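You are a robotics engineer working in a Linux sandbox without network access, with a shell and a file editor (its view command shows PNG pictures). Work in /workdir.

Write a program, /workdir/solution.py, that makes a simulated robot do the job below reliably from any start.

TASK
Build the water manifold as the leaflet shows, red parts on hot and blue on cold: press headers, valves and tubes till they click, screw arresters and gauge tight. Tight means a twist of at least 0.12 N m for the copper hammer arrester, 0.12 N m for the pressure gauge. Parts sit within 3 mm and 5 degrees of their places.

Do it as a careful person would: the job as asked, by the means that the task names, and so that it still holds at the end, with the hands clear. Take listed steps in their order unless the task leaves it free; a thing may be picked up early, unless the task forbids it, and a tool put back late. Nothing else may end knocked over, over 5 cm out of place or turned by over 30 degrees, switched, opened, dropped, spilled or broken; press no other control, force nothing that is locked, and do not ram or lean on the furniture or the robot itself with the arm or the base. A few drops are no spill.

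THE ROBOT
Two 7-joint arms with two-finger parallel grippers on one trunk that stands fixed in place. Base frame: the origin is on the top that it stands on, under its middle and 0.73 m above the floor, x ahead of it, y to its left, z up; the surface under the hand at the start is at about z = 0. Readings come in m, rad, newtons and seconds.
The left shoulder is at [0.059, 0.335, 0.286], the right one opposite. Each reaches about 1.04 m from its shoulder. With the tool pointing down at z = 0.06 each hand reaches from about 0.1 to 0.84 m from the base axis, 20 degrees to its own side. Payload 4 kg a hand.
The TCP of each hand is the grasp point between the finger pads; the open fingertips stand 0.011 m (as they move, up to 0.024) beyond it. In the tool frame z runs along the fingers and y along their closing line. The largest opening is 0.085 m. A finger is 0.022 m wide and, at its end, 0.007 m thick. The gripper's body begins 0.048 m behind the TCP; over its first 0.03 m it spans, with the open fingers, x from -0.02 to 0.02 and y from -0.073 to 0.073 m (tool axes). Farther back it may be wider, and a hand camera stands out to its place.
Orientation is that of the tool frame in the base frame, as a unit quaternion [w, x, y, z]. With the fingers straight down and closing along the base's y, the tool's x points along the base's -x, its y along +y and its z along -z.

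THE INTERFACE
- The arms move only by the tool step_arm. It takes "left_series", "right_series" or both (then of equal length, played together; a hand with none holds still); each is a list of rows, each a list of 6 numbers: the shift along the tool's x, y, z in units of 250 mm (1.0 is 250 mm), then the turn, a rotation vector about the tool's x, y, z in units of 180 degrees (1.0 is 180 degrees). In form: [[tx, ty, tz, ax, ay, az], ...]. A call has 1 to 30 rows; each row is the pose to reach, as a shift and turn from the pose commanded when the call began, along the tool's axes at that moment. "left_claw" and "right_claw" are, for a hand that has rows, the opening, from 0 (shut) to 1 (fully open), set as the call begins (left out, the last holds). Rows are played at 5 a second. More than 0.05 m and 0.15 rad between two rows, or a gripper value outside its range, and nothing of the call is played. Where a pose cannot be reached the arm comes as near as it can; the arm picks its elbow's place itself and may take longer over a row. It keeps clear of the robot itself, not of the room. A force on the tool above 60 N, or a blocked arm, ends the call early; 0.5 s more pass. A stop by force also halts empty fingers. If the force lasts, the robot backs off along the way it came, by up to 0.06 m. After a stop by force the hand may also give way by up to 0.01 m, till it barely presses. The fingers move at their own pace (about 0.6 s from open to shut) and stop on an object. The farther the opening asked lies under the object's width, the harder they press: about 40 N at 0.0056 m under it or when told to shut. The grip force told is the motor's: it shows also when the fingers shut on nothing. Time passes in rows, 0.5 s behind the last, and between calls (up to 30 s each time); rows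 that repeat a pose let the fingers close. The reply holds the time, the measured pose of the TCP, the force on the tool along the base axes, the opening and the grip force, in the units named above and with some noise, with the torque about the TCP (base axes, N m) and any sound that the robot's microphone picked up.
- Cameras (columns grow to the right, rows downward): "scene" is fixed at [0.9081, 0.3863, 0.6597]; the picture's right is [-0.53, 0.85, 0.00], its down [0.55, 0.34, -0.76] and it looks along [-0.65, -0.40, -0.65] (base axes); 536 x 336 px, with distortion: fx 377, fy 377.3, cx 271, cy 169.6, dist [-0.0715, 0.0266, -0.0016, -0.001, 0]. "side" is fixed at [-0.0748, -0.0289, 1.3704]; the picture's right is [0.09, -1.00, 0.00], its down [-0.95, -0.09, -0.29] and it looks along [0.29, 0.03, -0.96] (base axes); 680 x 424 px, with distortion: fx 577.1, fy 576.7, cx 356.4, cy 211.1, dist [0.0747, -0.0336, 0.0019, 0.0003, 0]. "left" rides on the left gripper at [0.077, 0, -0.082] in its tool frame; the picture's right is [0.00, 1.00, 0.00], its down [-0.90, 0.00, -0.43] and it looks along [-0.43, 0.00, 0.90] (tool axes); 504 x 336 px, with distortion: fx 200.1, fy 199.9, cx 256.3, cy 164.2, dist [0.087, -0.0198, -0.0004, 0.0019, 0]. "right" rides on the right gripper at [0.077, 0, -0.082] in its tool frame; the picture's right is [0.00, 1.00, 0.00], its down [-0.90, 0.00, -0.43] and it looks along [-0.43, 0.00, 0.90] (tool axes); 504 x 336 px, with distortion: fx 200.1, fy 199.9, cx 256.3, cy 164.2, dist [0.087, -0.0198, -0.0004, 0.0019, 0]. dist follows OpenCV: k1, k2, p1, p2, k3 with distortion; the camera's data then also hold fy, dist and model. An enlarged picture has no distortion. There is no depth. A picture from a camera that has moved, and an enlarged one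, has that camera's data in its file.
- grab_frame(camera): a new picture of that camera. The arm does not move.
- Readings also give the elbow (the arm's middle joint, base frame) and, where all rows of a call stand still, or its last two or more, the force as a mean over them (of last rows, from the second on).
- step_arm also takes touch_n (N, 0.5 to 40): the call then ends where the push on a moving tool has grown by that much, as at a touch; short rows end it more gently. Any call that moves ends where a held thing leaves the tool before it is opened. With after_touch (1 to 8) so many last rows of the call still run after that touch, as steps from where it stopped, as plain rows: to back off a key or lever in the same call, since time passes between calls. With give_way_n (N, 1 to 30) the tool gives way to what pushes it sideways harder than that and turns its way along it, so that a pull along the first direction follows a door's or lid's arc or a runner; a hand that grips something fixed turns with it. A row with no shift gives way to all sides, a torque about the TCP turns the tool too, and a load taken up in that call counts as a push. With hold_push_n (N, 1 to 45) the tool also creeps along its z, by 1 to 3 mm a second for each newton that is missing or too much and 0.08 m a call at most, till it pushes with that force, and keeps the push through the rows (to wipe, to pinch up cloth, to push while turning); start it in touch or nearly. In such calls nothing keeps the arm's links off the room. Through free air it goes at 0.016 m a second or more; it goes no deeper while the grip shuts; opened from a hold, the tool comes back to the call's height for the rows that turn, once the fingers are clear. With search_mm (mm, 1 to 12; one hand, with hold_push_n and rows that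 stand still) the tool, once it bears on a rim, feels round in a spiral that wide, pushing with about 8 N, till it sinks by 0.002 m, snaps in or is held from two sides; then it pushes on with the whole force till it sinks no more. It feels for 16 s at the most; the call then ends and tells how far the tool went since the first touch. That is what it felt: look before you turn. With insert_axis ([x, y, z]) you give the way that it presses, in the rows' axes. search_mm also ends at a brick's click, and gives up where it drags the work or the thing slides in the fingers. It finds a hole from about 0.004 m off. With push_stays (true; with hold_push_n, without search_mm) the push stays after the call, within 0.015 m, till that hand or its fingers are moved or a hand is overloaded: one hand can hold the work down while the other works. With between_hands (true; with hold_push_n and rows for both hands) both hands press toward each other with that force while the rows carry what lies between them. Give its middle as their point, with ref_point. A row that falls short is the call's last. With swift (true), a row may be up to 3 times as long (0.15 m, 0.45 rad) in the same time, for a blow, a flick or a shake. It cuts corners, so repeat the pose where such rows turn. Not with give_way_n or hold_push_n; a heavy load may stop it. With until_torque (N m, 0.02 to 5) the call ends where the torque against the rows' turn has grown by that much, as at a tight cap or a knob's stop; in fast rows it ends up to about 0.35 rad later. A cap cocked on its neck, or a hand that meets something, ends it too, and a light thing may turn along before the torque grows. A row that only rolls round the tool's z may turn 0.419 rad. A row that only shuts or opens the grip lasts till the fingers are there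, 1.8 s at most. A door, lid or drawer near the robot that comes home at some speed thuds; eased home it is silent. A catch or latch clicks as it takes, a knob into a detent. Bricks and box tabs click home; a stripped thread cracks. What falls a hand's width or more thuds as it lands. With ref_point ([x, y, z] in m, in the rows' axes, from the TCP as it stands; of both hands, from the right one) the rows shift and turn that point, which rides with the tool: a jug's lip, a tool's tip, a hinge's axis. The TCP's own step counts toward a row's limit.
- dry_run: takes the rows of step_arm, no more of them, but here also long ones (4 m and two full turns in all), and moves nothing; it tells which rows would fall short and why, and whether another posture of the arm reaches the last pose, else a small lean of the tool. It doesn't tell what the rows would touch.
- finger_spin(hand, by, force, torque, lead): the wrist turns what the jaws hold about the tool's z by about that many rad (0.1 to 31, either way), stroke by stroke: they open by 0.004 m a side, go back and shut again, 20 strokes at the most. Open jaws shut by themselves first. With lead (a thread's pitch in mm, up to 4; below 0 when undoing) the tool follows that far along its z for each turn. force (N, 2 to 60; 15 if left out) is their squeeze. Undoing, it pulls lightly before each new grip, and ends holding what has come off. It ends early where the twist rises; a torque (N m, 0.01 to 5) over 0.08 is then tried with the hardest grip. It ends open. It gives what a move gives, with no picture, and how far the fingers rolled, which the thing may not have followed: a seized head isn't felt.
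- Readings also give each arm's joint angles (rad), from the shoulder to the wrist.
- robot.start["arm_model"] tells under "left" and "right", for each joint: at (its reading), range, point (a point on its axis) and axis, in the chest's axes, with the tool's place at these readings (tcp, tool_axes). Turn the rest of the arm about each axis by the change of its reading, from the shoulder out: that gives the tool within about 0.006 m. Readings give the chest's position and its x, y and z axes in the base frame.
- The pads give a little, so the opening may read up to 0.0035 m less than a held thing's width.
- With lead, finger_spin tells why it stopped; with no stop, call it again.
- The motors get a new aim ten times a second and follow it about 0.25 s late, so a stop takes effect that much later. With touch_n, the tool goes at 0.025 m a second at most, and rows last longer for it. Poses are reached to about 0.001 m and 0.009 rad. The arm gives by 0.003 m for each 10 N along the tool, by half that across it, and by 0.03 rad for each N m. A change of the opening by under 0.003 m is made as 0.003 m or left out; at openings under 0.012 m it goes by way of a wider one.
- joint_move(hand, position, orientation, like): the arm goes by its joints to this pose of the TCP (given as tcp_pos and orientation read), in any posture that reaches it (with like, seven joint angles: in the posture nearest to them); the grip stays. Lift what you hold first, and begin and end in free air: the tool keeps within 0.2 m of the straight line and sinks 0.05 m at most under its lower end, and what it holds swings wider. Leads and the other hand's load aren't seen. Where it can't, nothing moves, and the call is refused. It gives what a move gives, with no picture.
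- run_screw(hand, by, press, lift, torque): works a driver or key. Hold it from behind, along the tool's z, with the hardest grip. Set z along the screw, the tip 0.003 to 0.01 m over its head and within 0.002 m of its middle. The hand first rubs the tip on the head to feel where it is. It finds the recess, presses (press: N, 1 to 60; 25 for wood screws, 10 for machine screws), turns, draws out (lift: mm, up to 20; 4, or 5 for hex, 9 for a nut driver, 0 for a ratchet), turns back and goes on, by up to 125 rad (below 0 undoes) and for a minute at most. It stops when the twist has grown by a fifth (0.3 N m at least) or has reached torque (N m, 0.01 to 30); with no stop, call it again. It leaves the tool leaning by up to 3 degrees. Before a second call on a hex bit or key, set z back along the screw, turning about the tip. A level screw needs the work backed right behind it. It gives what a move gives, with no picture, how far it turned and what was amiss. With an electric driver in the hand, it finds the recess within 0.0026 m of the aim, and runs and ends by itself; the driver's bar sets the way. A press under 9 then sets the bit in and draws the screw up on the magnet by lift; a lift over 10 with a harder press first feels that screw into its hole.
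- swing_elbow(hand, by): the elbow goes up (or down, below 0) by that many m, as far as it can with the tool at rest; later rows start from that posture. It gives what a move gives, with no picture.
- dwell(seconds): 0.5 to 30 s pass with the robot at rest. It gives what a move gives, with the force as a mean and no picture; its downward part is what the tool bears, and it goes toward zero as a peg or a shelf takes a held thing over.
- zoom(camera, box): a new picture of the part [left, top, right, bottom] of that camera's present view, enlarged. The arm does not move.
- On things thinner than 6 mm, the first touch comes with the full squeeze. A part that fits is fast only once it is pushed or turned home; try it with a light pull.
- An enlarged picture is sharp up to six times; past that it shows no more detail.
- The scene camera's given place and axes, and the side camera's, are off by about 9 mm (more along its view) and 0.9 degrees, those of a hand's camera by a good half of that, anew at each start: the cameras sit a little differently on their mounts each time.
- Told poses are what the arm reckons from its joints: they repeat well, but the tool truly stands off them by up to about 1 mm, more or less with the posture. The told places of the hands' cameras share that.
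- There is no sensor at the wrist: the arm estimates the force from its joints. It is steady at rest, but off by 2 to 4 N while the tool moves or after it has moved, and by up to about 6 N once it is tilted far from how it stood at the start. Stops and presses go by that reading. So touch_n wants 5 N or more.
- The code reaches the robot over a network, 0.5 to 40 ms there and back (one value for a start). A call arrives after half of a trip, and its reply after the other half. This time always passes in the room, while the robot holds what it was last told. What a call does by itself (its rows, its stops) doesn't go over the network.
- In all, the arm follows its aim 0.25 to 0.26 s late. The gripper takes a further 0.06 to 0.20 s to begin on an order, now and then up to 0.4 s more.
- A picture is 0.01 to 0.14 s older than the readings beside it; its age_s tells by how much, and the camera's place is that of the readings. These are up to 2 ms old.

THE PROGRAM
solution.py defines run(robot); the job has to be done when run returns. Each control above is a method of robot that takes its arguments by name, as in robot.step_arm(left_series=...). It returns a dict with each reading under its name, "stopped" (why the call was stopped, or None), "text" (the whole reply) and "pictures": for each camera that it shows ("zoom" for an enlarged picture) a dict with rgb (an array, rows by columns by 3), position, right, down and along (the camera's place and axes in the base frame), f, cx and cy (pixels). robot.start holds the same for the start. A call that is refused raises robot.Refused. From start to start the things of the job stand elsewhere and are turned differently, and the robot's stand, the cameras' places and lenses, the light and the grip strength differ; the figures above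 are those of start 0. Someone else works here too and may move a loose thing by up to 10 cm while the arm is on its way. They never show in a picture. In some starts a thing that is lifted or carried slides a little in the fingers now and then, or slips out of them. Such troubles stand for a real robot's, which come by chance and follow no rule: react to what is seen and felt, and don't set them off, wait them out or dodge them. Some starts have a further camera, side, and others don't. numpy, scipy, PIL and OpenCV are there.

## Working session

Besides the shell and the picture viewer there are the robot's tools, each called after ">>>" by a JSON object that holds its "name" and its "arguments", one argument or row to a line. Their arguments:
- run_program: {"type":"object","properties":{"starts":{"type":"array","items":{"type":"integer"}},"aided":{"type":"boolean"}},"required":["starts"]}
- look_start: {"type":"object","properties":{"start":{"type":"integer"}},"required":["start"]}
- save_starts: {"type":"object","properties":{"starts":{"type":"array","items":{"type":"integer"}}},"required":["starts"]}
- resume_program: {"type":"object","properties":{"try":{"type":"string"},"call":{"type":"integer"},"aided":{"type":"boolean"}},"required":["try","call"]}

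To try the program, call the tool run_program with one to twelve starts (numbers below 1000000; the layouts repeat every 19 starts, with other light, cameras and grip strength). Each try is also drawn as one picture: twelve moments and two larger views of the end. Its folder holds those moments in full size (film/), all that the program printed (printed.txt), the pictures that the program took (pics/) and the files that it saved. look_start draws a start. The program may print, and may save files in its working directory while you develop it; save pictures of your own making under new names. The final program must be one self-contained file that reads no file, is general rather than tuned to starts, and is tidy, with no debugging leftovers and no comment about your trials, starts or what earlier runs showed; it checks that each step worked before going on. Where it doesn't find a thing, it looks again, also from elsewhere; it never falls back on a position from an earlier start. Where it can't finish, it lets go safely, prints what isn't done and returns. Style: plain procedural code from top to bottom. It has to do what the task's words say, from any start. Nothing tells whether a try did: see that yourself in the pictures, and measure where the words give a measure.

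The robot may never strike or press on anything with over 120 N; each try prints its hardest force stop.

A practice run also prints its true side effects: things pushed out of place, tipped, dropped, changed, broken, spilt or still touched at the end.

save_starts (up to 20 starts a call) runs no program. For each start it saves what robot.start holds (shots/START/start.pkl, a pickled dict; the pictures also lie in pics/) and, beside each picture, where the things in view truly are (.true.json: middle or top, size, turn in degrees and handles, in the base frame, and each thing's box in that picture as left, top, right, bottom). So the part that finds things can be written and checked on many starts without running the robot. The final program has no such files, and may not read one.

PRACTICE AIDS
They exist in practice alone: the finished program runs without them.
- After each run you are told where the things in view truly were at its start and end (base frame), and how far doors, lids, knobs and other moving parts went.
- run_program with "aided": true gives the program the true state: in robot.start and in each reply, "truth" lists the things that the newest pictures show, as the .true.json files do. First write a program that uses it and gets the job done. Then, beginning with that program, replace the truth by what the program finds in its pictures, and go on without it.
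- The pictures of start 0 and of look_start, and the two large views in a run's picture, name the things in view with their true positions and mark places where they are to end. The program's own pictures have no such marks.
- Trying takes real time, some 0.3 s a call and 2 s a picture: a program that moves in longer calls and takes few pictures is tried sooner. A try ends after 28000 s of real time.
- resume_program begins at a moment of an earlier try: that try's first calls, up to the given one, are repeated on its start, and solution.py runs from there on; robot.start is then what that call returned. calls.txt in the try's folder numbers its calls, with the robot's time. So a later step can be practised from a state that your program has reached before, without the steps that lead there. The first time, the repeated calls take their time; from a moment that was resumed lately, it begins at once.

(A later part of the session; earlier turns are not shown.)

```bash
cd /workdir && cat src/c_kin.py src/d_motion.py src/dev.py
```

```text
# ---------------------------------------------------------------- the arms

UPPER_ARM, FOREARM, HAND = 0.4208, 0.3143, 0.3095
SIDE = {"left": 1, "right": -1}
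SHOULDER = {hand: np.array([0.06, 0.33 * side, 0.286]) for hand, side in SIDE.items()}
JOINT_SIGNS = {"left": np.array([-1, 1, 1, 1, 1, 1, 1]), "right": np.array([1, 1, -1, 1, -1, 1, -1])}
JOINT_LOW = np.array([-3.054, -2.199, -3.054, 0.035, -3.054, -2.042, -3.054])
JOINT_HIGH = np.array([3.054, 2.199, 3.054, 2.531, 3.054, 2.042, 3.054])
FLANGE = np.diag([-1.0, -1.0, 1.0])


def link_offset(hand, shoulder_axes, elbow_axes):
    """The links of an arm stand a little to the side of each other."""
    return SIDE[hand] * (0.0117 * shoulder_axes[..., 1] - 0.0131 * elbow_axes[..., 1])


def forward(hand, joints):
    """Tool poses for an array of joint angles, and balls that stand for the upper arm and forearm."""
    a = np.moveaxis(joints * JOINT_SIGNS[hand], -1, 0)
    upper = spins(2, a[0]) @ spins(1, a[1])
    fore = upper @ spins(2, a[2]) @ spins(1, a[3])
    axes = fore @ spins(2, a[4]) @ spins(1, a[5]) @ spins(2, a[6]) @ FLANGE
    elbow = SHOULDER[hand] + UPPER_ARM * upper[..., 2]
    wrist = elbow + FOREARM * fore[..., 2] + link_offset(hand, upper, fore)
    pose = np.zeros(axes.shape[:-2] + (4, 4))
    pose[..., :3, :3], pose[..., :3, 3], pose[..., 3, 3] = axes, wrist + HAND * axes[..., 2], 1
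    links = [elbow + k * (SHOULDER[hand] - elbow) for k in (0, 0.2, 0.4, 0.6)] + [elbow + k * (wrist - elbow) for k in (0.25, 0.5, 0.75)]
    return pose, as_balls(np.stack(links, -2), 0.07)


def postures(hand, poses):
    """Joint angles for each tool pose, over elbow places and both wrist bends, and how awkward each is."""
    poses = poses.reshape(-1, 1, 4, 4)
    swivel, offset = np.linspace(-1.5, 1.5, 13)[:, None], 0
    for _ in range(2):
        line = poses[..., :3, 3] - HAND * poses[..., :3, 2] - SHOULDER[hand] - offset
        span = norm(line, axis=-1, keepdims=True)
        line = line / span
        up = Z - 0.2 * X - line * (line @ (Z - 0.2 * X))[..., None]
        up /= norm(up, axis=-1, keepdims=True)
        along = np.clip((UPPER_ARM ** 2 - FOREARM ** 2 + span ** 2) / (2 * span), -UPPER_ARM, UPPER_ARM)
        elbow = along * line + np.sqrt(UPPER_ARM ** 2 - along ** 2) * (np.cos(swivel) * up + np.sin(swivel) * np.cross(line, up))
        ahead = np.where((elbow * line)[..., :2].sum(-1) > 0, 1, -1)
        a1 = np.arctan2(ahead * elbow[..., 1], ahead * elbow[..., 0])
        a2 = ahead * np.arccos(np.clip(elbow[..., 2] / UPPER_ARM, -1, 1))
        upper = spins(2, a1) @ spins(1, a2)
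        forearm = np.einsum("...ji,...j->...i", upper, span * line - elbow)
        a3 = np.arctan2(forearm[..., 1], forearm[..., 0])
        a4 = np.arctan2(norm(forearm[..., :2], axis=-1), forearm[..., 2])
        fore = upper @ spins(2, a3) @ spins(1, a4)
        offset = link_offset(hand, upper, fore)
    rest = np.swapaxes(fore, -1, -2) @ poses[..., :3, :3] @ FLANGE
    joints, costs = [], []
    for bend in (1, -1):
        a5 = np.arctan2(bend * rest[..., 1, 2], bend * rest[..., 0, 2])
        a6 = bend * np.arccos(np.clip(rest[..., 2, 2], -1, 1))
        a7 = np.arctan2(bend * rest[..., 2, 1], -bend * rest[..., 2, 0])
        joints.append(np.stack([a1, a2, a3, a4, a5, a6, a7], -1) * JOINT_SIGNS[hand])
        room = np.minimum(joints[-1] - JOINT_LOW, JOINT_HIGH - joints[-1]) / [0.3, 0.2, 0.3, 0.12, 0.3, 0.2, 0.25]
        cost = 0.4 * swivel[:, 0] ** 2 + 0.15 * (a3 ** 2 + a5 ** 2) + 0.05 * a1 ** 2 + 0.4 * (bend < 0)
        cost = cost + 4 * (np.maximum(1 - room, 0) ** 2).sum(-1) + 30 * np.maximum(span[..., 0] - 0.69, 0)
        cost = cost + 10 * np.maximum(-0.15 - elbow[..., 0], 0) + 10 * np.maximum(0.1 - elbow[..., 2], 0)
        costs.append(np.where((room.min(-1) > 0.15) & (span[..., 0] < 0.727), cost, np.inf))
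    return np.concatenate(joints, 1), np.concatenate(costs, 1)


# ---------------------------------------------------------------- moving

def call(control, **arguments):
    """Use a control of the robot and keep its readings."""
    reply = getattr(state["robot"], control)(**arguments)
    state["readings"].update(reply)
    state["clicks"] += "snap" in str(reply.get("heard")) or "click" in str(reply.get("heard"))
    trace(control, arguments, reply)  #dev
    return reply


def reading(hand, name):
    return np.array(state["readings"][f"{hand}_{name}"], float)


def tool(hand):
    pose = shift(*reading(hand, "tcp_pos"))
    pose[:3, :3] = Rotation.from_quat(np.roll(reading(hand, "orientation"), -1)).as_matrix()
    return pose


def aim(hand):
    """The commanded pose; after a stop or a push it is not known, and the measured one stands in."""
    return state["aim"].get(hand, tool(hand))


def step(hand, change, stride=0.03, rests=0, **options):
    """Move the tool straight by a change of pose given in its own axes."""
    offset, rotation = change[:3, 3], rotvec(change)
    count = int(np.clip(np.ceil(max(norm(offset) / stride, norm(rotation) / 0.12)), 1, 30 - rests))
    rows = [np.r_[offset / 0.25, rotation / np.pi] * min(k / count, 1) for k in range(1, count + rests + 1)]
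    before = state["aim"].pop(hand, None)
    reply = call("step_arm", **{hand + "_series": np.array(rows).tolist()}, **options)
    if before is not None and not reply["stopped"] and "hold_push_n" not in options and "out of reach" not in reply["text"]:
        state["aim"][hand] = before @ change
    return reply


def move(hand, pose, **options):
    return step(hand, inv(aim(hand)) @ pose, **options)


def rise(hand, height, **options):
    return move(hand, shift(z=height) @ aim(hand), **options)


def open_to(hand, width):
    """Set the fingers and return the opening that they came to."""
    step(hand, np.eye(4), **{hand + "_claw": float(np.clip(width / 0.085, 0, 1))})
    return float(reading(hand, "gripper_width"))


def others(part):
    return [item for item in state["things"] if item is not part and not item.get("lost")]


def other_hand(hand):
    return HANDS[hand == "left"]


def other_arm(hand):
    other = other_hand(hand)
    pose, links = forward(other, reading(other, "joint angles"))
    balls = np.r_[links, [[*(pose[:3, 3] - back * pose[:3, 2]), 0.08] for back in (0.03, 0.13, 0.22, 0.31)]]
    columns = [dict(centre=ball[:3], half=np.full(3, ball[3]), round=True) for ball in balls]
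    return dict(pose=np.eye(4), shape=dict(solids=columns, centre=np.zeros(3), radius=2))


def stretch_is_clear(hand, start, goal, balls, things):
    """Check a straight stretch in joint space; near its ends it may be as tight as the ends are."""
    poses, links = forward(hand, np.linspace(start, goal, int(np.abs(goal - start).max() / 0.04) + 4))
    gap = clearance(place_balls(poses, balls), things)
    needed = np.full(len(gap), 0.025)
    for end in (0, -1):
        needed = np.minimum(needed, min(gap[end], 0.02) - 0.002 + 0.1 * norm(poses[:, :3, 3] - poses[end, :3, 3], axis=1))
    return (gap > needed).all() and clearance(links[:, :3], things).min() > 0 and clearance(links[:, 4:], things).min() > 0


def nearest_postures(hand, poses, joints):
    """For each tool pose the posture nearest to the given one, and how far the joints turn to it."""
    options, cost = postures(hand, poses)
    change = np.abs(options - joints).max(-1) + np.where(np.isfinite(cost), 0, np.inf)
    return options[np.arange(len(options)), change.argmin(1)], change.min(1)


def exits(hand, joints, balls, things):
    """The posture itself and those that the tool gets to from it in a straight line, up or backward, with the distances."""
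    pose = forward(hand, joints)[0]
    least = min(clearance(place_balls(pose[None], balls), things)[0] - 0.001, 0.003)
    ways = [(0.0, joints)]
    for way in (Z, -pose[:3, 2])[:1 + (pose[2, 2] > -0.98)]:
        line = np.array([shift(*way * 0.01 * k) @ pose for k in range(29)])
        clear = np.minimum.accumulate(clearance(place_balls(line, balls), things)) > least
        posture = joints
        for k in (2, 5, 9, 14, 20, 28):
            (posture,), (change,) = nearest_postures(hand, line[k], posture)
            if not clear[k] or change > 0.7:
                break
            ways.append((0.01 * k, posture))
    return ways


def waypoints(hand, start, goal, balls, things):
    """Postures in free air between start and goal: beside the straight line as low as they can be, above it, and at random."""
    ends = forward(hand, np.array([start, goal]))[0][:, :3, 3] * [1, 1, 0]
    offsets = np.r_[np.zeros((1, 3)), 0.11 * yaws(6)[:, :3, 0], 0.22 * yaws(8)[:, :3, 0]]
    found = [(start + goal) / 2 + np.random.default_rng(0).normal(0, 0.4, (30, 7))]
    for share in np.linspace(0, 1, 5):
        between = start + share * (goal - start)
        poses = np.tile(forward(hand, between)[0], (len(offsets), 16, 1, 1))
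        poses[..., :3, 3] = ends[0] + share * (ends[1] - ends[0]) + offsets[:, None] + np.linspace(0.05, 0.425, 16)[:, None] * Z
        lowest = (clearance(place_balls(poses, balls), things) > 0.027).argmax(1)
        joints, change = nearest_postures(hand, np.r_[poses[np.arange(len(offsets)), lowest], poses[0, 4::3]], between)
        found.append(joints[change < 1.2])
    found = np.clip(np.concatenate(found), JOINT_LOW + 0.05, JOINT_HIGH - 0.05)
    return found[clearance(place_balls(forward(hand, found)[0], balls), things) > 0.02]


def find_way(hand, start, goal, balls, things, laden):
    """Postures from start to goal: straight out, through the air in joint space and straight in.
    A load is carried low and over the bare table where that can be done."""
    outs, ins = exits(hand, start, balls, things), exits(hand, goal, balls, things)
    for (_, a), (_, b) in sorted(itertools.product(outs, ins), key=lambda pair: pair[0][0] + pair[1][0]):
        if not laden and stretch_is_clear(hand, a, b, balls, things):
            return [a, b]
    nodes = np.r_[[joints for _, joints in outs + ins], waypoints(hand, start, goal, balls, things)]
    first, second = np.triu_indices(len(nodes), 1)
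    poses = forward(hand, np.linspace(nodes[first], nodes[second], 9, axis=1))[0]
    line, risk = poses[..., :3, 3], 1
    if laden:
        crowded = clearance(as_balls(line[:, 1:, None] * [1, 1, 0] + 0.025 * Z, 0.02), things) < 0
        risk = 1 + line[:, 1:, 2] / 0.05 + 6 * (crowded | ~on_table(line[:, 1:], 0.05))
    cost = (norm(np.diff(line, axis=1), axis=2) * risk).sum(1) + 0.1 * np.abs(nodes[first] - nodes[second]).max(1) + 0.05
    cost[clearance(place_balls(poses[:, 2:-2:2], balls[::11]), things).min(1) < 0] = np.inf
    graph = np.full((len(nodes) + 2,) * 2, np.inf)
    graph[first, second] = graph[second, first] = cost
    graph[-2, :len(outs)] = [0.01 + 5 * distance for distance, _ in outs]
    graph[len(outs):len(outs + ins), -1] = [0.01 + 5 * distance for distance, _ in ins]
    checked = set()
    for _ in range(400):
        before, path = dijkstra(graph, indices=len(nodes), return_predecessors=True)[1], [len(nodes) + 1]
        while before[path[0]] >= 0:
            path.insert(0, before[path[0]])
        for a, b in zip(path[1:-2], path[2:-1]):
            if (a, b) not in checked and not stretch_is_clear(hand, nodes[a], nodes[b], balls, things):
                graph[a, b] = graph[b, a] = np.inf
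                break
            checked.add((a, b))
        else:
            return list(nodes[path[1:-1]])
    return []


def go_to_posture(hand, start, joints, pose=None):
    """One straight stretch in joint space, halved where the tool would swing wide or dip."""
    line = forward(hand, np.linspace(start, joints, 11))[0][:, :3, 3]
    if norm(line - np.linspace(line[0], line[-1], 11), axis=1).max() > 0.15 or line[:, 2].min() < line[[0, -1], 2].min() - 0.035:
        go_to_posture(hand, start, (start + joints) / 2)
        start = (start + joints) / 2
        return go_to_posture(hand, start, joints, pose)
    pose = forward(hand, joints)[0] if pose is None else pose
    quaternion = np.roll(Rotation.from_matrix(pose[:3, :3]).as_quat(), 1)
    reply = call("joint_move", hand=hand, position=pose[:3, 3].tolist(), orientation=quaternion.tolist(), like=joints.tolist())
    state["aim"][hand] = pose
    if reply["stopped"] or norm(tool(hand)[:3, 3] - pose[:3, 3]) > 0.01:
        del state["aim"][hand]
        raise Trouble(f"the {hand} arm was stopped on its way: {reply['stopped']}")


def glide(hand, pose, balls, things):
    """Go straight to a pose, feeling the way where it is narrow."""
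    narrow = clearance(place_balls(np.linspace(aim(hand), pose, 12), balls), things).min() < 0.008
    if move(hand, pose, stride=0.02, **dict(touch_n=14) if narrow else {})["stopped"]:
        raise Trouble(f"the {hand} hand met something on its way")


def travel(hand, pose, load=None, then=None):
    """Go to a pose by a clear way. The load is a held part; then is a pose to be reached from there in a straight line."""
    balls = gripper_balls(reading(hand, "gripper_width"))
    if load is not None:
        balls = np.r_[balls, as_balls(apply(inv(load["hold"]), load["shape"]["skin"]), 0.004)]
    things = others(load) + [other_arm(hand)]
    options, cost = postures(hand, np.array([pose, pose if then is None else then]))
    cost = cost.sum(0) + 0.4 * np.abs(options[0] - reading(hand, "joint angles")).max(1)
    for choice in [k for k in np.argsort(cost)[:6] if np.isfinite(cost[k])]:
        start, goal = reading(hand, "joint angles"), options[0, choice]
        path = find_way(hand, start, goal, balls, things, load is not None)
        if not path:
            continue
        if not np.array_equal(path[0], start):
            glide(hand, forward(hand, path[0])[0] @ inv(forward(hand, start)[0]) @ aim(hand), balls, things)
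        try:
            for here, there in zip(path, path[1:]):
                go_to_posture(hand, here, there, pose if np.array_equal(there, goal) else None)
        except state["robot"].Refused:
            log("refused", hand, here, there)  #dev
            continue
        if not np.array_equal(path[-1], goal):
            glide(hand, pose, balls, things)
        return
    snap(dict(hand=hand, pose=pose, then=then, load=load and load["name"]))  #dev
    raise Trouble(f"no clear way for the {hand} arm")


def park(hand):
    """Fold an arm away to its own side."""
    joints = np.array([1.2 * SIDE[hand], 0.0, 0.0, 1.55, 0.0, 1.59, 0.0]) * JOINT_SIGNS[hand]
    pose = forward(hand, joints)[0]
    if norm(tool(hand)[:3, 3] - pose[:3, 3]) > 0.03:
        travel(hand, pose)


import pickle, time, warnings
warnings.filterwarnings('ignore', 'Gimbal')
np.set_printoptions(precision=3, suppress=True, linewidth=200)
LOG = []
VERBOSE = False
PICS = []
def log(*a):
    LOG.append('%4d ' % len(TRACE) + '%6.1f ' % state.get('readings', {}).get('clock', 0) + ' '.join(('%.3f' % x if isinstance(x, (float, np.floating)) else str(x)) for x in a))
def pp(T):
    return '(%.1f %.1f %.1f | %.1f %.1f %.1f)' % (*T[:3, 3] * 1000, *Rotation.from_matrix(T[:3, :3]).as_euler('ZYX', degrees=True))
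def keep(hand, shot):
    PICS.append(dict(hand=hand, tool=tool(hand), f=shot['f'], cx=shot['cx'], cy=shot['cy'], width=float(reading(hand, 'gripper_width')), tag='', mount=state['mount'][hand].copy(), clock=state['readings']['clock'],
                     known=[(t['name'], t['pose'].copy(), t.get('hold')) for t in state['things'] if 'name' in t and not t.get('lost')], rgb=shot['rgb']))
TRACE = []
def trace(control, a, r):
    h = a.get('hand') or a.get('camera') or ('left' if 'left_series' in a else 'right')
    if control == 'zoom':
        TRACE.append('%4d zoom pic %d' % (len(TRACE) + 1, len(PICS))); return
    opts = {k: (round(v, 3) if isinstance(v, float) else v) for k, v in a.items() if not isinstance(v, list) and k != 'hand'}
    extra = [l for l in r['text'].split('\n') if not l.startswith(('left_', 'right_', 'chest', 'clock', 'left joints', 'right joints', 'stops so far', 'stopped', 'truth'))]
    TRACE.append('%4d %6.1f %s %s %s %s F%s w%.1f %s %s' % (len(TRACE) + 1, r['clock'], control[:6], h[0], opts or '', pp(tool(h)), r[h + '_contact_force'], r[h + '_gripper_width'] * 1000, (r['stopped'] or '')[:110], ' '.join(extra)[:250]))
def dump():
    open('log.txt', 'w').write('\n'.join(LOG) + '\n')
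    open('trace.txt', 'w').write('\n'.join(TRACE) + '\n')
    pickle.dump(PICS, open('pics.pkl', 'wb'))
    pickle.dump(SNAPS, open('snaps.pkl', 'wb'))
SNAPS = []
TRUTH = {}
def error(item):
    """nearest true thing of that kind in the newest truth"""
    T = [t for t in state['readings'].get('truth') or [] if item['kind'] in t['name']]
    if not T: return ''
    c = corners(item); m = (apply(item['pose'], item['shape']['centre'][None]))[0]
    t = min(T, key=lambda t: norm(np.array(t['centre']) - m))
    return 'E[%.1f %.1f %.1f y%.0f t%.0f z%s]' % (*(m - t['centre']) * 1000, t['yaw'], t['tilt'], [round(v * 1000) for v in t['foot_top_z']])
RESUME = None
def snap(extra=None):
    for t in state['things']:
        if 'name' in t and t['shape'] is SHAPES['rack']: t['name'] = 'rack'
    slim = [{k: v for k, v in t.items() if k != 'shape'} for t in state['things']]
    idx = {id(t): i for i, t in enumerate(state['things'])}
    SNAPS.append(pickle.dumps(dict(call=len(TRACE), things=slim, done={k: idx[id(v)] for k, v in state['done'].items()}, mount=state['mount'], aim=state['aim'], hand=state.get('hand'), extra=extra,
        readings={k: v for k, v in state['readings'].items() if k.startswith(('left_', 'right_', 'clock'))})))
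def unsnap(S):
    state['things'] = [dict(t, shape=SHAPES[t['name']]) for t in S['things']]
    state['done'] = {k: state['things'][i] for k, i in S['done'].items()}; state['board'] = state['things'][1]
    state.update(mount=S['mount'], aim=S['aim'])
    if S['hand']: state['hand'] = S['hand']
def restore():
    if RESUME:
        S = pickle.loads(RESUME); unsnap(S); TRACE.extend([''] * S['call'])
        state['robot'].start['pictures'].update(S['lens'])
```

```bash
cd /workdir && cat src/e_vision.py
```

```text
# ---------------------------------------------------------------- seeing

def ramp(value, low, high):
    return np.clip((value - low) / (high - low), 0, 1)


def colour_maps(rgb):
    """How well each pixel fits each material, after balancing the colours on the grey of the table."""
    pixels = rgb.reshape(-1, 3)[::7] + 1
    grey = np.ones(3)
    for tolerance in (0.3, 0.15):
        balanced = pixels / grey
        pale = (np.ptp(balanced, axis=1) < tolerance * balanced.max(1)) & (pixels.max(1) > 70)
        if pale.mean() > 0.03:
            grey = np.median(pixels[pale] / pixels[pale].mean(1, keepdims=True), axis=0)
    level = np.percentile(pixels[pale].mean(1), 60) if pale.mean() > 0.03 else 160
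    hue, saturation, value = cv2.split(cv2.cvtColor((rgb / (grey * level)).astype(np.float32), cv2.COLOR_RGB2HSV))
    hue = np.where(hue > 300, hue - 360, hue)
    lit = ramp(value, 0.08, 0.2)
    around = cv2.resize(cv2.medianBlur((value[::6, ::6] * 120).clip(0, 255).astype(np.uint8), 21), value.shape[::-1]) / 120
    white = ramp(value / np.maximum(around, 0.9), 1.03, 1.15) * ramp(saturation, 0.25, 0.12)
    return dict(red=ramp(hue, -30, -18) * ramp(hue, 15, 9) * ramp(saturation, 0.25, 0.45) * lit,
                copper=ramp(hue, 7, 13) * ramp(hue, 34, 28) * ramp(saturation, 0.3, 0.55) * lit,
                brass=ramp(hue, 24, 31) * ramp(hue, 68, 58) * ramp(saturation, 0.35, 0.65) * lit,
                wood=ramp(hue, 20, 28) * ramp(hue, 62, 52) * ramp(saturation, 0.12, 0.22) * ramp(saturation, 0.85, 0.65),
                blue=ramp(hue, 190, 205) * ramp(hue, 255, 240) * ramp(saturation, 0.2, 0.4) * lit,
                dark=ramp(value, 0.7, 0.45) * ramp(saturation * value, 0.2, 0.1),
                white=white, dim=1 - white)


def prepare(hand, tool_pose, width, shot):
    rgb = cv2.GaussianBlur(shot["rgb"].astype(np.float32), (0, 0), 0.8)
    picture = dict(hand=hand, tool=tool_pose, rgb=rgb, f=shot["f"], centre=np.array([shot["cx"], shot["cy"]]),
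                   size=np.array(rgb.shape[1::-1]), colours=colour_maps(rgb), fingers=gripper_thing(tool_pose, width))
    picture.update(raw=shot["rgb"], cx=shot["cx"], cy=shot["cy"], width=width)  #dev
    covered = np.zeros(rgb.shape[:2], np.uint8)
    for piece in picture["fingers"]["shape"]["solids"]:
        outline = cv2.convexHull(project(picture, apply(tool_pose, piece["points"])).astype(np.int32))
        cv2.fillConvexPoly(covered, outline, 1)
    picture["free"] = np.pad(covered[1:-1, 1:-1] == 0, 1)
    return picture


def take(hand, box):
    shot = call("zoom", camera=hand, box=[int(v) for v in box])["pictures"]["zoom"]
    keep(hand, shot)  #dev
    return prepare(hand, tool(hand), float(reading(hand, "gripper_width")), shot)


def take_of(hand, points):
    """An enlarged picture that holds the points."""
    lens = state["robot"].start["pictures"][hand]
    local = apply(inv(tool(hand) @ state["mount"][hand]), points)
    flat = np.clip(local[:, :2] / np.maximum(local[:, 2:], 0.02), -1.3, 1.3)
    square = (flat ** 2).sum(1, keepdims=True)
    pixels = flat * (1 + lens["dist"][0] * square + lens["dist"][1] * square ** 2) * lens["f"] + [lens["cx"], lens["cy"]]
    size = np.array(lens["rgb"].shape[1::-1])
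    half = size / 2 * np.clip(((np.ptp(pixels, axis=0) + 30) / size).max(), 0.2, 1)
    centre = np.clip((pixels.max(0) + pixels.min(0)) / 2, half, size - half)
    return take(hand, np.r_[centre - half, centre + half].round())


def camera(picture):
    return picture["tool"] @ state["mount"][picture["hand"]]


def project(picture, points):
    pose = camera(picture)
    local = (points - pose[:3, 3]) @ pose[:3, :3]
    return local[..., :2] / np.maximum(local[..., 2:], 0.005) * picture["f"] + picture["centre"]


def pixel_index(picture, points):
    pixels = np.clip(project(picture, points) + 0.5, 0, picture["size"] - 1).astype(int)
    return pixels[..., 1], pixels[..., 0]


def first_hit(origin, rays, things):
    """For each ray, in lengths of the ray, where it first meets one of the things, and the colour there."""
    depth, colour = np.full(len(rays), np.inf), np.full(len(rays), "", object)
    unit = rays / norm(rays, axis=1, keepdims=True)
    for item in things:
        start, local = apply(inv(item["pose"]), origin[None])[0], unit @ item["pose"][:3, :3]
        for piece in item["shape"]["solids"]:
            to_centre = piece["centre"] - start
            near = np.flatnonzero(to_centre @ to_centre - (local @ to_centre) ** 2 < piece["half"] @ piece["half"])
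            if len(near):
                slope = local[near] @ piece["planes"][:, :3].T + 1e-12
                reach = -(piece["planes"][:, :3] @ start + piece["planes"][:, 3]) / slope
                enter, leave = np.where(slope < 0, reach, 0).max(1), np.where(slope > 0, reach, np.inf).min(1)
                hit = (enter < leave) & (enter < depth[near]) & (enter > 0)
                depth[near[hit]], colour[near[hit]] = enter[hit], piece["colour"] or "other"
    return depth / norm(rays, axis=1), colour


def note_known(pictures, things):
    """Note for the pixels of each picture how far off the known things are there, and how much of each colour they explain."""
    for picture in pictures:
        pose, (width, height) = camera(picture), picture["size"]
        pixels = np.stack(np.meshgrid(np.arange(1, width, 3), np.arange(1, height, 3)), -1)
        rays = as_balls((pixels.reshape(-1, 2) - picture["centre"]) / picture["f"], 1) @ pose[:3, :3].T
        depth, label = (values.reshape(pixels.shape[:2]) for values in first_hit(pose[:3, 3], rays / norm(rays, axis=1)[:, None], things))
        picture["depth"], picture["fresh"] = depth, {}
        for colour, fits in picture["colours"].items():
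            usual = np.zeros(label.shape)
            for known in set(label.ravel()) - {"", "other"} if colour != "dim" else ():
                usual[label == known] = 1 if known == colour else fits[1::3, 1::3][label == known].mean()
            picture["fresh"][colour] = 1 - 0.6 * cv2.dilate(usual, np.ones((3, 3)))


def evidence(picture, points, colour):
    """How well the picture shows this colour at the points, and whether they are in sight."""
    rows, columns = pixel_index(picture, points)
    open_ = picture["depth"][rows // 3, columns // 3] > norm(points - camera(picture)[:3, 3], axis=-1) - 0.006
    return picture["colours"][colour][rows, columns] * picture["fresh"][colour][rows // 3, columns // 3], picture["free"][rows, columns] & open_


SIGHTS = slants(150)[:, :3, 2]


@functools.lru_cache(None)
def looks(name):
    """For each colour of a thing: points that have it, and how well each of them shows from each direction."""
    model, result = SHAPES[name], {}
    for colour in sorted({piece["colour"] for piece in model["solids"]} - {None}):
        points, normals = (values[:90] for values in spread([piece for piece in model["solids"] if piece["colour"] == colour], model["solids"]))
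        shown = [first_hit(sight, points - sight, [thing(name, np.eye(4))])[0] > 0.998 for sight in SIGHTS]
        result[colour] = points, np.maximum(SIGHTS @ normals.T, 0) * shown
    if name == "gauge":
        # The dial is told from other bright patches by the dimmer ring round it.
        result["dim"] = slants(45)[:, :3, 1] * 0.03 + 0.048 * Z, np.outer(np.maximum(SIGHTS[:, 2], 0), np.ones(45))
    return result


def likeness(name, poses, pictures, thin=1):
    """How well the colours in the pictures fit a thing at each of the poses, from 0 to 1."""
    model = SHAPES[name]
    centres = apply(poses, model["centre"][None])[:, 0]
    match, seen = np.zeros((2, len(poses), len(looks(name))))
    for picture in pictures:
        pixels = project(picture, centres)
        near = np.flatnonzero((np.abs(pixels - picture["size"] / 2) < picture["size"] / 2 + 3 * model["radius"] * picture["f"]).all(1))
        towards = np.einsum("nji,nj->ni", poses[near, :3, :3], camera(picture)[:3, 3] - centres[near])
        sight = (towards @ SIGHTS.T).argmax(1)
        for k, (colour, (points, shown)) in enumerate(looks(name).items()):
            value, weight = evidence(picture, apply(poses[near], points[::thin]), colour)
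            weight = weight * shown[sight, ::thin] / (towards ** 2).sum(1, keepdims=True)
            match[near, k] += (weight * value).sum(1)
            seen[near, k] += weight.sum(1)
    doubt = 0.1 * seen.mean(1, keepdims=True) + 1
    fits = np.log((match + 0.3 * doubt) / (seen + doubt) + 0.03)
    return np.exp(np.average(fits, axis=1, weights=0.25 + seen / (seen + doubt))) * (seen.sum(1) > 0)


def outline(picture, item):
    """The points of a thing's outline that a picture should show, their outward normals and the colours inside them."""
    eye, points, normals = camera(picture)[:3, 3], [], []
    for piece in item["shape"]["solids"]:
        if piece["sharp"]:
            rim = apply(item["pose"], piece["points"])
            rim = rim[cv2.convexHull(project(picture, rim).astype(np.float32), returnPoints=False)[:, 0]]
            sides = np.roll(rim, -1, 0) - rim
            marks = np.r_[0, np.cumsum(norm(sides, axis=1))]
            at = np.arange(0, marks[-1], 0.0015 + marks[-1] / 300)
            k = np.searchsorted(marks, at, "right") - 1
            points.append(rim[k] + sides[k] * ((at - marks[k]) / np.diff(marks)[k])[:, None])
            normal = np.cross(sides[k], points[-1] - eye)
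            normals.append(normal / norm(normal, axis=1, keepdims=True) * np.sign((normal * (points[-1] - rim.mean(0))).sum(1))[:, None])
    points, normals = np.concatenate(points), np.concatenate(normals)
    keep = (np.abs(project(picture, points) - picture["size"] / 2) < picture["size"] / 2 - 5).all(1)
    points, normals = points[keep], normals[keep]
    if not len(points):
        return points, normals, np.zeros(0, object)
    near = [other for other in others(item) if "name" in item and
            norm(middle(other) - middle(item)) < other["shape"]["radius"] + item["shape"]["radius"] + 0.08]
    scene = [item, picture["fingers"]] + near
    inner_depth, inner = first_hit(eye, points - 0.0003 * normals - eye, scene)
    outer_depth, outer = first_hit(eye, points + 0.0012 * normals - eye, scene)
    slack = 0.005 / norm(points - eye, axis=1)
    keep = (inner_depth > 1 - slack) & (outer_depth > 1 - slack / 2) & (inner != outer)
    return points[keep], normals[keep], inner[keep]


def outline_edges(picture, item, reach):
    """Find in the picture the edges along a thing's outline: its points, their outward normals and how far off each is."""
    eye, (points, normals, inner) = camera(picture)[:3, 3], outline(picture, item)
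    if not len(points):
        return points, normals, np.zeros(0)
    pixel = np.median(norm(points - eye, axis=1)) / picture["f"]
    offsets = np.arange(-int(2 * reach / pixel) - 5, int(2 * reach / pixel) + 6) * pixel / 2
    line = project(picture, points[:, None] + offsets[:, None] * normals[:, None]).astype(np.float32)
    values = cv2.remap(picture["rgb"], line[..., 0], line[..., 1], cv2.INTER_LINEAR)
    contrast = norm(values[:, 4:] - values[:, :-4], axis=2)
    for colour in set(inner) & set(picture["colours"]):
        mine = inner == colour
        fits = cv2.remap(picture["colours"][colour].astype(np.float32), line[mine, :, 0], line[mine, :, 1], cv2.INTER_LINEAR)
        contrast[mine] *= 0.5 + np.clip(cv2.blur(fits[:, :-4] - fits[:, 4:], (5, 1)), -0.2, 0.5)
    offsets = offsets[2:-2]
    best = (contrast * np.exp(-0.5 * (offsets / (reach + pixel)) ** 2))[:, 1:-1].argmax(1) + 1
    before, peak, after = (contrast[np.arange(len(best)), best + k] for k in (-1, 0, 1))
    refined = offsets[best] + pixel / 2 * np.clip((after - before) / np.maximum(4 * peak - 2 * before - 2 * after, 1e-6), -1, 1)
    return points, normals, np.where(peak > 5, refined, np.nan)


def outline_strength(picture, item):
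    """For points along a thing's outline, how clearly an edge runs along it there, from 0 to 1."""
    points, normals, _ = outline(picture, item)
    centres = project(picture, points)
    across = project(picture, points + MM * normals) - centres
    across /= norm(across, axis=1, keepdims=True)
    line = (centres[:, None] + np.arange(-1, 1.1, 0.5)[:, None] * across[:, None]).astype(np.float32)
    if not len(line):
        return np.zeros(0)
    gx, gy = (cv2.remap(cv2.Scharr(picture["rgb"], -1, *way) / 32, line[..., 0], line[..., 1], cv2.INTER_LINEAR) for way in ((1, 0), (0, 1)))
    ax, ay = across.T[..., None, None]
    return ramp(norm(gx * ax + gy * ay, axis=2) - 1.5 * norm(gx * ay - gy * ax, axis=2), 1, 8).max(1)


def twist(frame, values):
    return frame @ shift(*values[:3]) @ turn(values[3:]) @ inv(frame)


ON_TABLE = np.array([5 * MM, 5 * MM, 0.02 * MM, 0.02 * DEG, 0.02 * DEG, 10 * DEG])
ANYHOW = np.array([4 * MM] * 3 + [8 * DEG] * 3)
MOUNT_DOUBT = np.array([4 * MM] * 3 + [1 * DEG] * 3)


def fit(items, pictures, freedom=ON_TABLE, axes=np.eye(4), reaches=(4, 2.5, 1.5, 1, 1), calibrate=False):
    """Move things till their outlines lie on the edges in the pictures; with calibrate, the cameras on their mounts too.
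    The freedom tells how far they may be off along and about the axes. Returns the share of each outline that was found."""
    frames = [shift(*middle(item) - axes[:3, 3]) @ axes for item in items]
    starts, mounts = [item["pose"] for item in items], dict(state["mount"])
    doubt = np.concatenate([freedom] * len(items) + [MOUNT_DOUBT * (1 if calibrate else 1e-4)] * 2)
    values = np.zeros(len(doubt))
    for reach in np.array(reaches) * MM:
        rows, errors, weights, found = [np.zeros((0, len(values)))], [[]], [[]], [[] for _ in items]
        pairs = [(picture, k, item) for picture in pictures for k, item in enumerate(items)]
        for picture, k, item in pairs + [(picture, None, picture["fingers"]) for picture in pictures if calibrate]:
            points, normals, offsets = outline_edges(picture, item, reach if k is not None else min(reach, 0.004))
            eye = camera(picture)
            pixel = norm(points - eye[:3, 3], axis=1) / picture["f"]
            row, m = np.zeros((len(points), len(values))), len(items) + HANDS.index(picture["hand"])
            moved = [(m, eye, -1)]
            if k is not None:
                moved.append((k, frames[k], 1))
                found[k] += list(np.abs(offsets) < 0.0005 + pixel)
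            for column, frame, sign in moved:
                lever = np.cross(points - frame[:3, 3], normals)
                row[:, 6 * column:6 * column + 6] = sign * np.c_[normals @ frame[:3, :3], lever @ frame[:3, :3]]
            good = np.isfinite(offsets)
            rows.append(row[good])
            errors.append(offsets[good])
            weights.append(min(1, 30 / max(len(points), 1)) / (0.0002 + 0.4 * pixel[good]) ** 2)
        rows, errors, weights = np.concatenate(rows), np.concatenate(errors), np.concatenate(weights)
        change = np.zeros(len(values))
        for scale in (1, 0.6, 0.4, 0.3):
            robust = weights / (1 + ((errors - rows @ change) / (scale * reach + 0.0001)) ** 2) ** 2
            change = np.linalg.solve(rows.T @ (rows * robust[:, None]) + np.diag(doubt ** -2), rows.T @ (robust * errors) - values / doubt ** 2)
        values += change
        for k, item in enumerate(items):
            item["pose"] = twist(frames[k], values[6 * k:6 * k + 6]) @ starts[k]
        for hand, correction in zip(HANDS, values[-12:].reshape(2, 6)):
            state["mount"][hand] = mounts[hand] @ twist(np.eye(4), correction) if calibrate else mounts[hand]
    return [np.sum(hits) / (len(hits) + 5) for hits in found]
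```

```bash
cd /workdir && cat src/f_find.py
```

```text
# ---------------------------------------------------------------- finding things

def resting(name, *turns):
    """A thing turned from upright and set down with its middle over the origin."""
    pose = np.linalg.multi_dot([turn(t) for t in turns] + [np.eye(4), np.eye(4)])
    centre = apply(pose, SHAPES[name]["centre"][None] * [0, 0, 1])[0]
    return shift(-centre[0], -centre[1], -apply(pose, SHAPES[name]["corners"])[:, 2].min()) @ pose


def rests(name):
    """The ways in which a thing may rest, upright first."""
    lie = Y * 90 * DEG
    others = {"header": [[lie], [-lie]], "valve": [[X * -17 * DEG, lie, Z * 90 * DEG]], "arrester": [[lie]], "tube": [[lie]],
              "gauge": [[lie], [2 * lie]]}
    return [resting(name, *turns) for turns in [[]] + others.get(name.split()[-1], [])]


ROUND = ("gauge", "arrester", "tube")
END_OVER_END = {"valve": shift(z=0.06) @ turn(X * np.pi), "tube": shift(z=0.09) @ turn(X * np.pi)}
# The points by which each thing is first spotted, and their colours (None: the thing's own red or blue).
MARKS = {"board": [((-43, 107, 25), "red")], "rack": [((0, 0, 80), None)], "header": [((0, 0, 42), "copper")],
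         "gauge": [((0, 0, 48), "white"), ((0, 0, 8), "brass")], "valve": [((0, 0, 30), "brass"), ((21.5, 0, 30), None)],
         "arrester": [((0, 0, 55), "copper")], "tube": [((0, 0, 45), None)]}


def marks(name):
    own, kind = name.split()[0], name.split()[-1]
    return [(np.add(point, Y * PORTS[own][-2] if kind == "header" else 0) * MM, colour or own) for point, colour in MARKS[kind]]


def leeway(name, poses, things, thin=1):
    """How far a thing at each of the poses is from the table and the other things; below zero it overlaps them."""
    balls = place_balls(poses, as_balls(SHAPES[name]["skin"][::-thin]))
    return np.minimum(clearance(balls, things), balls[..., 2].min(1))


def marked(cells, colour, pictures, things, most):
    """Those of the cells in free space where the pictures agree best on the colour."""
    strength, weight = np.moveaxis([evidence(picture, cells, colour) for picture in pictures], 1, 0)
    agreed = (strength * weight).sum(0) / (weight.sum(0) + 0.3)
    keep = np.flatnonzero(agreed > 0.35)
    keep = keep[clearance(as_balls(cells[keep, None]), things) > 0.003]
    return cells[keep[np.argsort(-agreed[keep])[:most]]]


def put_at(cells, turns, point):
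    """The turns, each moved so that its point lies in each of the cells."""
    poses = np.tile(turns, (len(cells), 1, 1))
    poses[:, :3, 3] += (cells[:, None] - apply(turns, point[None])[:, 0]).reshape(-1, 3)
    return poses


def resting_poses(name, pictures, spots, things):
    """Poses in which a thing may rest on the table, with its mark over one of the spots."""
    (point, colour), poses = marks(name)[0], []
    for k, rest in enumerate(rests(name)):
        cells = marked(spots + apply(rest, point[None])[0, 2] * Z, colour, pictures, things, 1500)
        count = 1 if k == 0 and name.split()[-1] in ROUND else int(12 + 600 * SHAPES[name]["radius"])
        poses.append(put_at(cells, yaws(count) @ rest, point))
    return np.concatenate(poses)


def fallen_poses(name, pictures, spots, things):
    """Poses in which a thing may have come to lie anyhow, on or against other things."""
    cells = (spots[:, None] + np.arange(0.007, 0.09, 0.005)[:, None] * Z).reshape(-1, 3)
    count, rolls = (500, 1) if name.split()[-1] in ROUND else (200, 14)
    turns = (slants(count)[:, None] @ yaws(rolls)).reshape(-1, 4, 4)
    return np.concatenate([put_at(marked(cells, colour, pictures, things, 700 // (rolls + 2) * 2), turns, point) for point, colour in marks(name)])


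def search(name, poses, pictures, things, freedom, most):
    """The likeliest of the poses that rest on something and are clear of the known things, polished, the best first."""
    model = SHAPES[name]
    for thin, count in ((15, 20000), (3, 2000)):
        scores = [likeness(name, poses[i:i + 20000], pictures, thin) for i in range(0, len(poses), 20000)]
        poses = poses[np.argsort(-np.concatenate(scores + [[]]))[:count]]
        gap = leeway(name, poses, things, thin // 3)
        poses = poses[(gap > -0.005) & (gap < 0.003 + thin / 2000)]
    found = []
    while len(poses) and len(found) < most:
        found.append(polish(name, poses[0], pictures, things, freedom))
        ends = apply(poses, model["centre"] + 0.6 * model["radius"] * (Z[None] if name.split()[-1] in ROUND else np.eye(3)))
        poses = poses[norm(ends - ends[0], axis=2).max(1) > 0.4 * min(model["radius"], 0.05)]
    return sorted(found, key=lambda pair: -pair[0])


def polish(name, pose, pictures, things, freedom):
    steps = np.diag(np.r_[1, 1, 1, np.full(3, 1 / SHAPES[name]["radius"])])[freedom > MM]
    steps = np.r_[np.zeros((1, 6)), steps, -steps]
    steps = np.unique((steps[:, None] + steps).reshape(-1, 6), axis=0)
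    for size in (0.002, 0.002, 0.001, 0.0007):
        frame = shift(*apply(pose, SHAPES[name]["centre"][None])[0])
        trials = np.array([twist(frame, size * values) @ pose for values in steps])
        scores = likeness(name, trials, pictures) + 50 * np.minimum(leeway(name, trials, things, 2) + 0.0015, 0)
        pose = trials[scores.argmax()]
    return scores.max(), pose


def rate(name, candidates, pictures, freedom):
    """Things at the candidates' poses, each rated by both its colours and its outline, the best first."""
    rated = []
    for score, pose in candidates:
        if score > 0.4:
            item = dict(thing(name, pose), perched=freedom is ANYHOW)
            share = fit([item], pictures, freedom, reaches=(5, 3, 2, 1))[0]
            strength = np.concatenate([outline_strength(picture, item) for picture in pictures])
            score = likeness(name, item["pose"][None], pictures)[0]
            item["rating"] = score * strength.sum() / (len(strength) + 30)
            item["dev"] = np.round([score, share, strength.sum() / (len(strength) + 30), len(strength)], 2)  #dev
            rated.append(item)
    return sorted(rated, key=lambda item: -item["rating"])


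def detect(name, count, pictures, spots, freedom=ON_TABLE):
    """Up to so many new things of this name over the spots."""
    things, found = others(None), []
    note_known(pictures, things)
    poses = (resting_poses if freedom is ON_TABLE else fallen_poses)(name, pictures, spots, things)
    for item in rate(name, search(name, poses, pictures, things, freedom, 30 if freedom is ANYHOW else 2 * count + 5), pictures, freedom):
        gap = leeway(name, item["pose"][None], things + found)[0]
        if VERBOSE: log("   cand", name, item["rating"], item["dev"], gap * 1000, pp(item["pose"]))  #dev
        if len(found) < count and item["rating"] > 0.33 and abs(gap) < 0.005:
            found.append(item)
            log("found", name, item["rating"], pp(item["pose"]), item["dev"])  #dev
    return found


def grid(low, high, spacing=0.005):
    return np.array([(x, y, 0.0) for x in np.arange(low[0], high[0], spacing) for y in np.arange(low[1], high[1], spacing)])


def table_spots(spacing=0.005):
    """Points on the bare table top round the board."""
    spots = apply(state["board"]["pose"], grid(*TABLE, spacing))
    fixed = [item for item in state["things"] if not item.get("loose")]
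    return spots[clearance(as_balls(spots[:, None] + 0.012 * Z), fixed) > 0]


def view(hand, point, distance, used):
    """Look at a point from above, facing otherwise than in the used poses. Returns the pictures, none if it can't be done."""
    turns = np.concatenate([yaws(18) @ turn(Y * pitch * DEG) @ DOWN for pitch in (0, -15, -30)])
    eyes = turns @ state["mount"][hand]
    poses = turns.copy()
    poses[:, :3, 3] = point - distance * eyes[:, :3, :3] @ [0, -0.26, 0.966] - eyes[:, :3, 3]
    joints, cost = postures(hand, poses)
    cost = (cost + 0.3 * np.abs(joints - reading(hand, "joint angles")).max(-1)).min(1) + 8 * (1 + poses[:, 2, 2])
    cost += sum(np.maximum(poses[:, :3, 0] @ pose[:3, 0], 0) for pose in used)
    cost[clearance(place_balls(poses, gripper_balls(0.085)), others(None)) < 0.035] = np.inf
    if cost.min() > 8:
        return []
    try:
        park(other_hand(hand))
        travel(hand, poses[cost.argmin()])
    except Trouble:
        return []
    used.append(poses[cost.argmin()])
    return [take(hand, (0, 0, 290, 193)), take(hand, (214, 0, 504, 193))]


def find_board():
    """Look for the board from high up, keeping above all that may stand on the table."""
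    unknown = dict(pose=np.eye(4), shape=shape(block((150, 900), (-900, 900), (0, 280))))
    pictures = []
    for hand, y in (("left", 0.05), ("left", 0.4), ("left", 0.22), ("right", -0.2), ("left", 0.65), ("right", -0.5)):
        state["things"].append(unknown)
        pictures += view(hand, np.array([0.3, y, 0]), 0.5, [p["tool"] for p in pictures])
        state["things"].pop()
        note_known(pictures, others(None))
        poses = resting_poses("board", pictures, grid((0.05, -0.7), (0.65, 0.9)), others(None)) if pictures else []
        for score, pose in search("board", poses, pictures, others(None), ON_TABLE, 4)[:1] if len(poses) else ():
            board = thing("board", pose)
            log("board", score, pp(pose))  #dev
            if score > 0.7 and fit([board], pictures, reaches=(12, 8, 5, 3))[0] > 0.3:
                return board
    raise Trouble("the board was not found")


SURVEY_VIEWS = ((0.36, ((0, 0.05), (0.2, 0.28), (-0.18, 0.3), (-0.12, 0.1), (0.12, 0.1))),
                (0.3, ((0.26, 0.35), (0.17, 0.15), (0, 0.38), (-0.25, 0.38), (-0.22, 0.15))))


def look_round(distance, places):
    """Pictures of places round the board (x, y in its frame), each by the hand on that side, else by the other."""
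    pictures, left_over = [], []
    for hand in HANDS:
        used = []
        for x, y in left_over + [(x, y * SIDE[hand]) for x, y in places]:
            more = view(hand, apply(state["board"]["pose"], np.array([[x, y, 0]]))[0], distance, used)
            left_over = left_over + [(x, y)] * (not more and hand == "left")
            pictures += more
        pictures.append(take(hand, (60, 130, 444, 336)))
    return pictures


def survey():
    """Find all the things, and from the same pictures how the hand cameras sit on their mounts."""
    state["board"] = board = find_board()
    state["things"] += [board, thing("leaflet", board["pose"] @ LEAFLET_PLACE), thing("neighbours", board["pose"])]
    unknown = dict(pose=board["pose"], shape=shape(block((-300, 400), (-500, 400), (0, 105))))
    wanted = {"red rack": 1, "blue rack": 1, "arrester": 2, "blue header": 1, "red header": 1, "red valve": 3, "blue valve": 3, "gauge": 1}
    pictures, found = [], [board]
    for distance, places in SURVEY_VIEWS:
        state["things"].append(unknown)
        pictures += look_round(distance, places)
        state["things"].pop()
        fit(found, pictures, reaches=(12, 8, 5, 3, 2, 1.5), calibrate=True)
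        for name in wanted:
            for item in detect(name, wanted[name], pictures, table_spots()):
                item["loose"] = item["kind"] != "rack"
                state["things"].append(item)
                found.append(item)
                wanted[name] -= 1
        shares = fit(found, pictures, reaches=(2.5, 1.5, 1), calibrate=True)
        log("survey", np.round(shares, 2), pp(board["pose"]), [pp(state["mount"][h]) for h in HANDS], wanted)  #dev
        if not any(wanted.values()):
            break
    for rack in [item for item in found if item["kind"] == "rack"]:
        rack["shape"] = SHAPES["rack"]
        state["things"] += [dict(thing(rack["name"].replace("rack", "tube"), rack["pose"] @ shift(x * MM, 0, 0.006)), loose=True)
                            for x in RACK_SLOTS]
```

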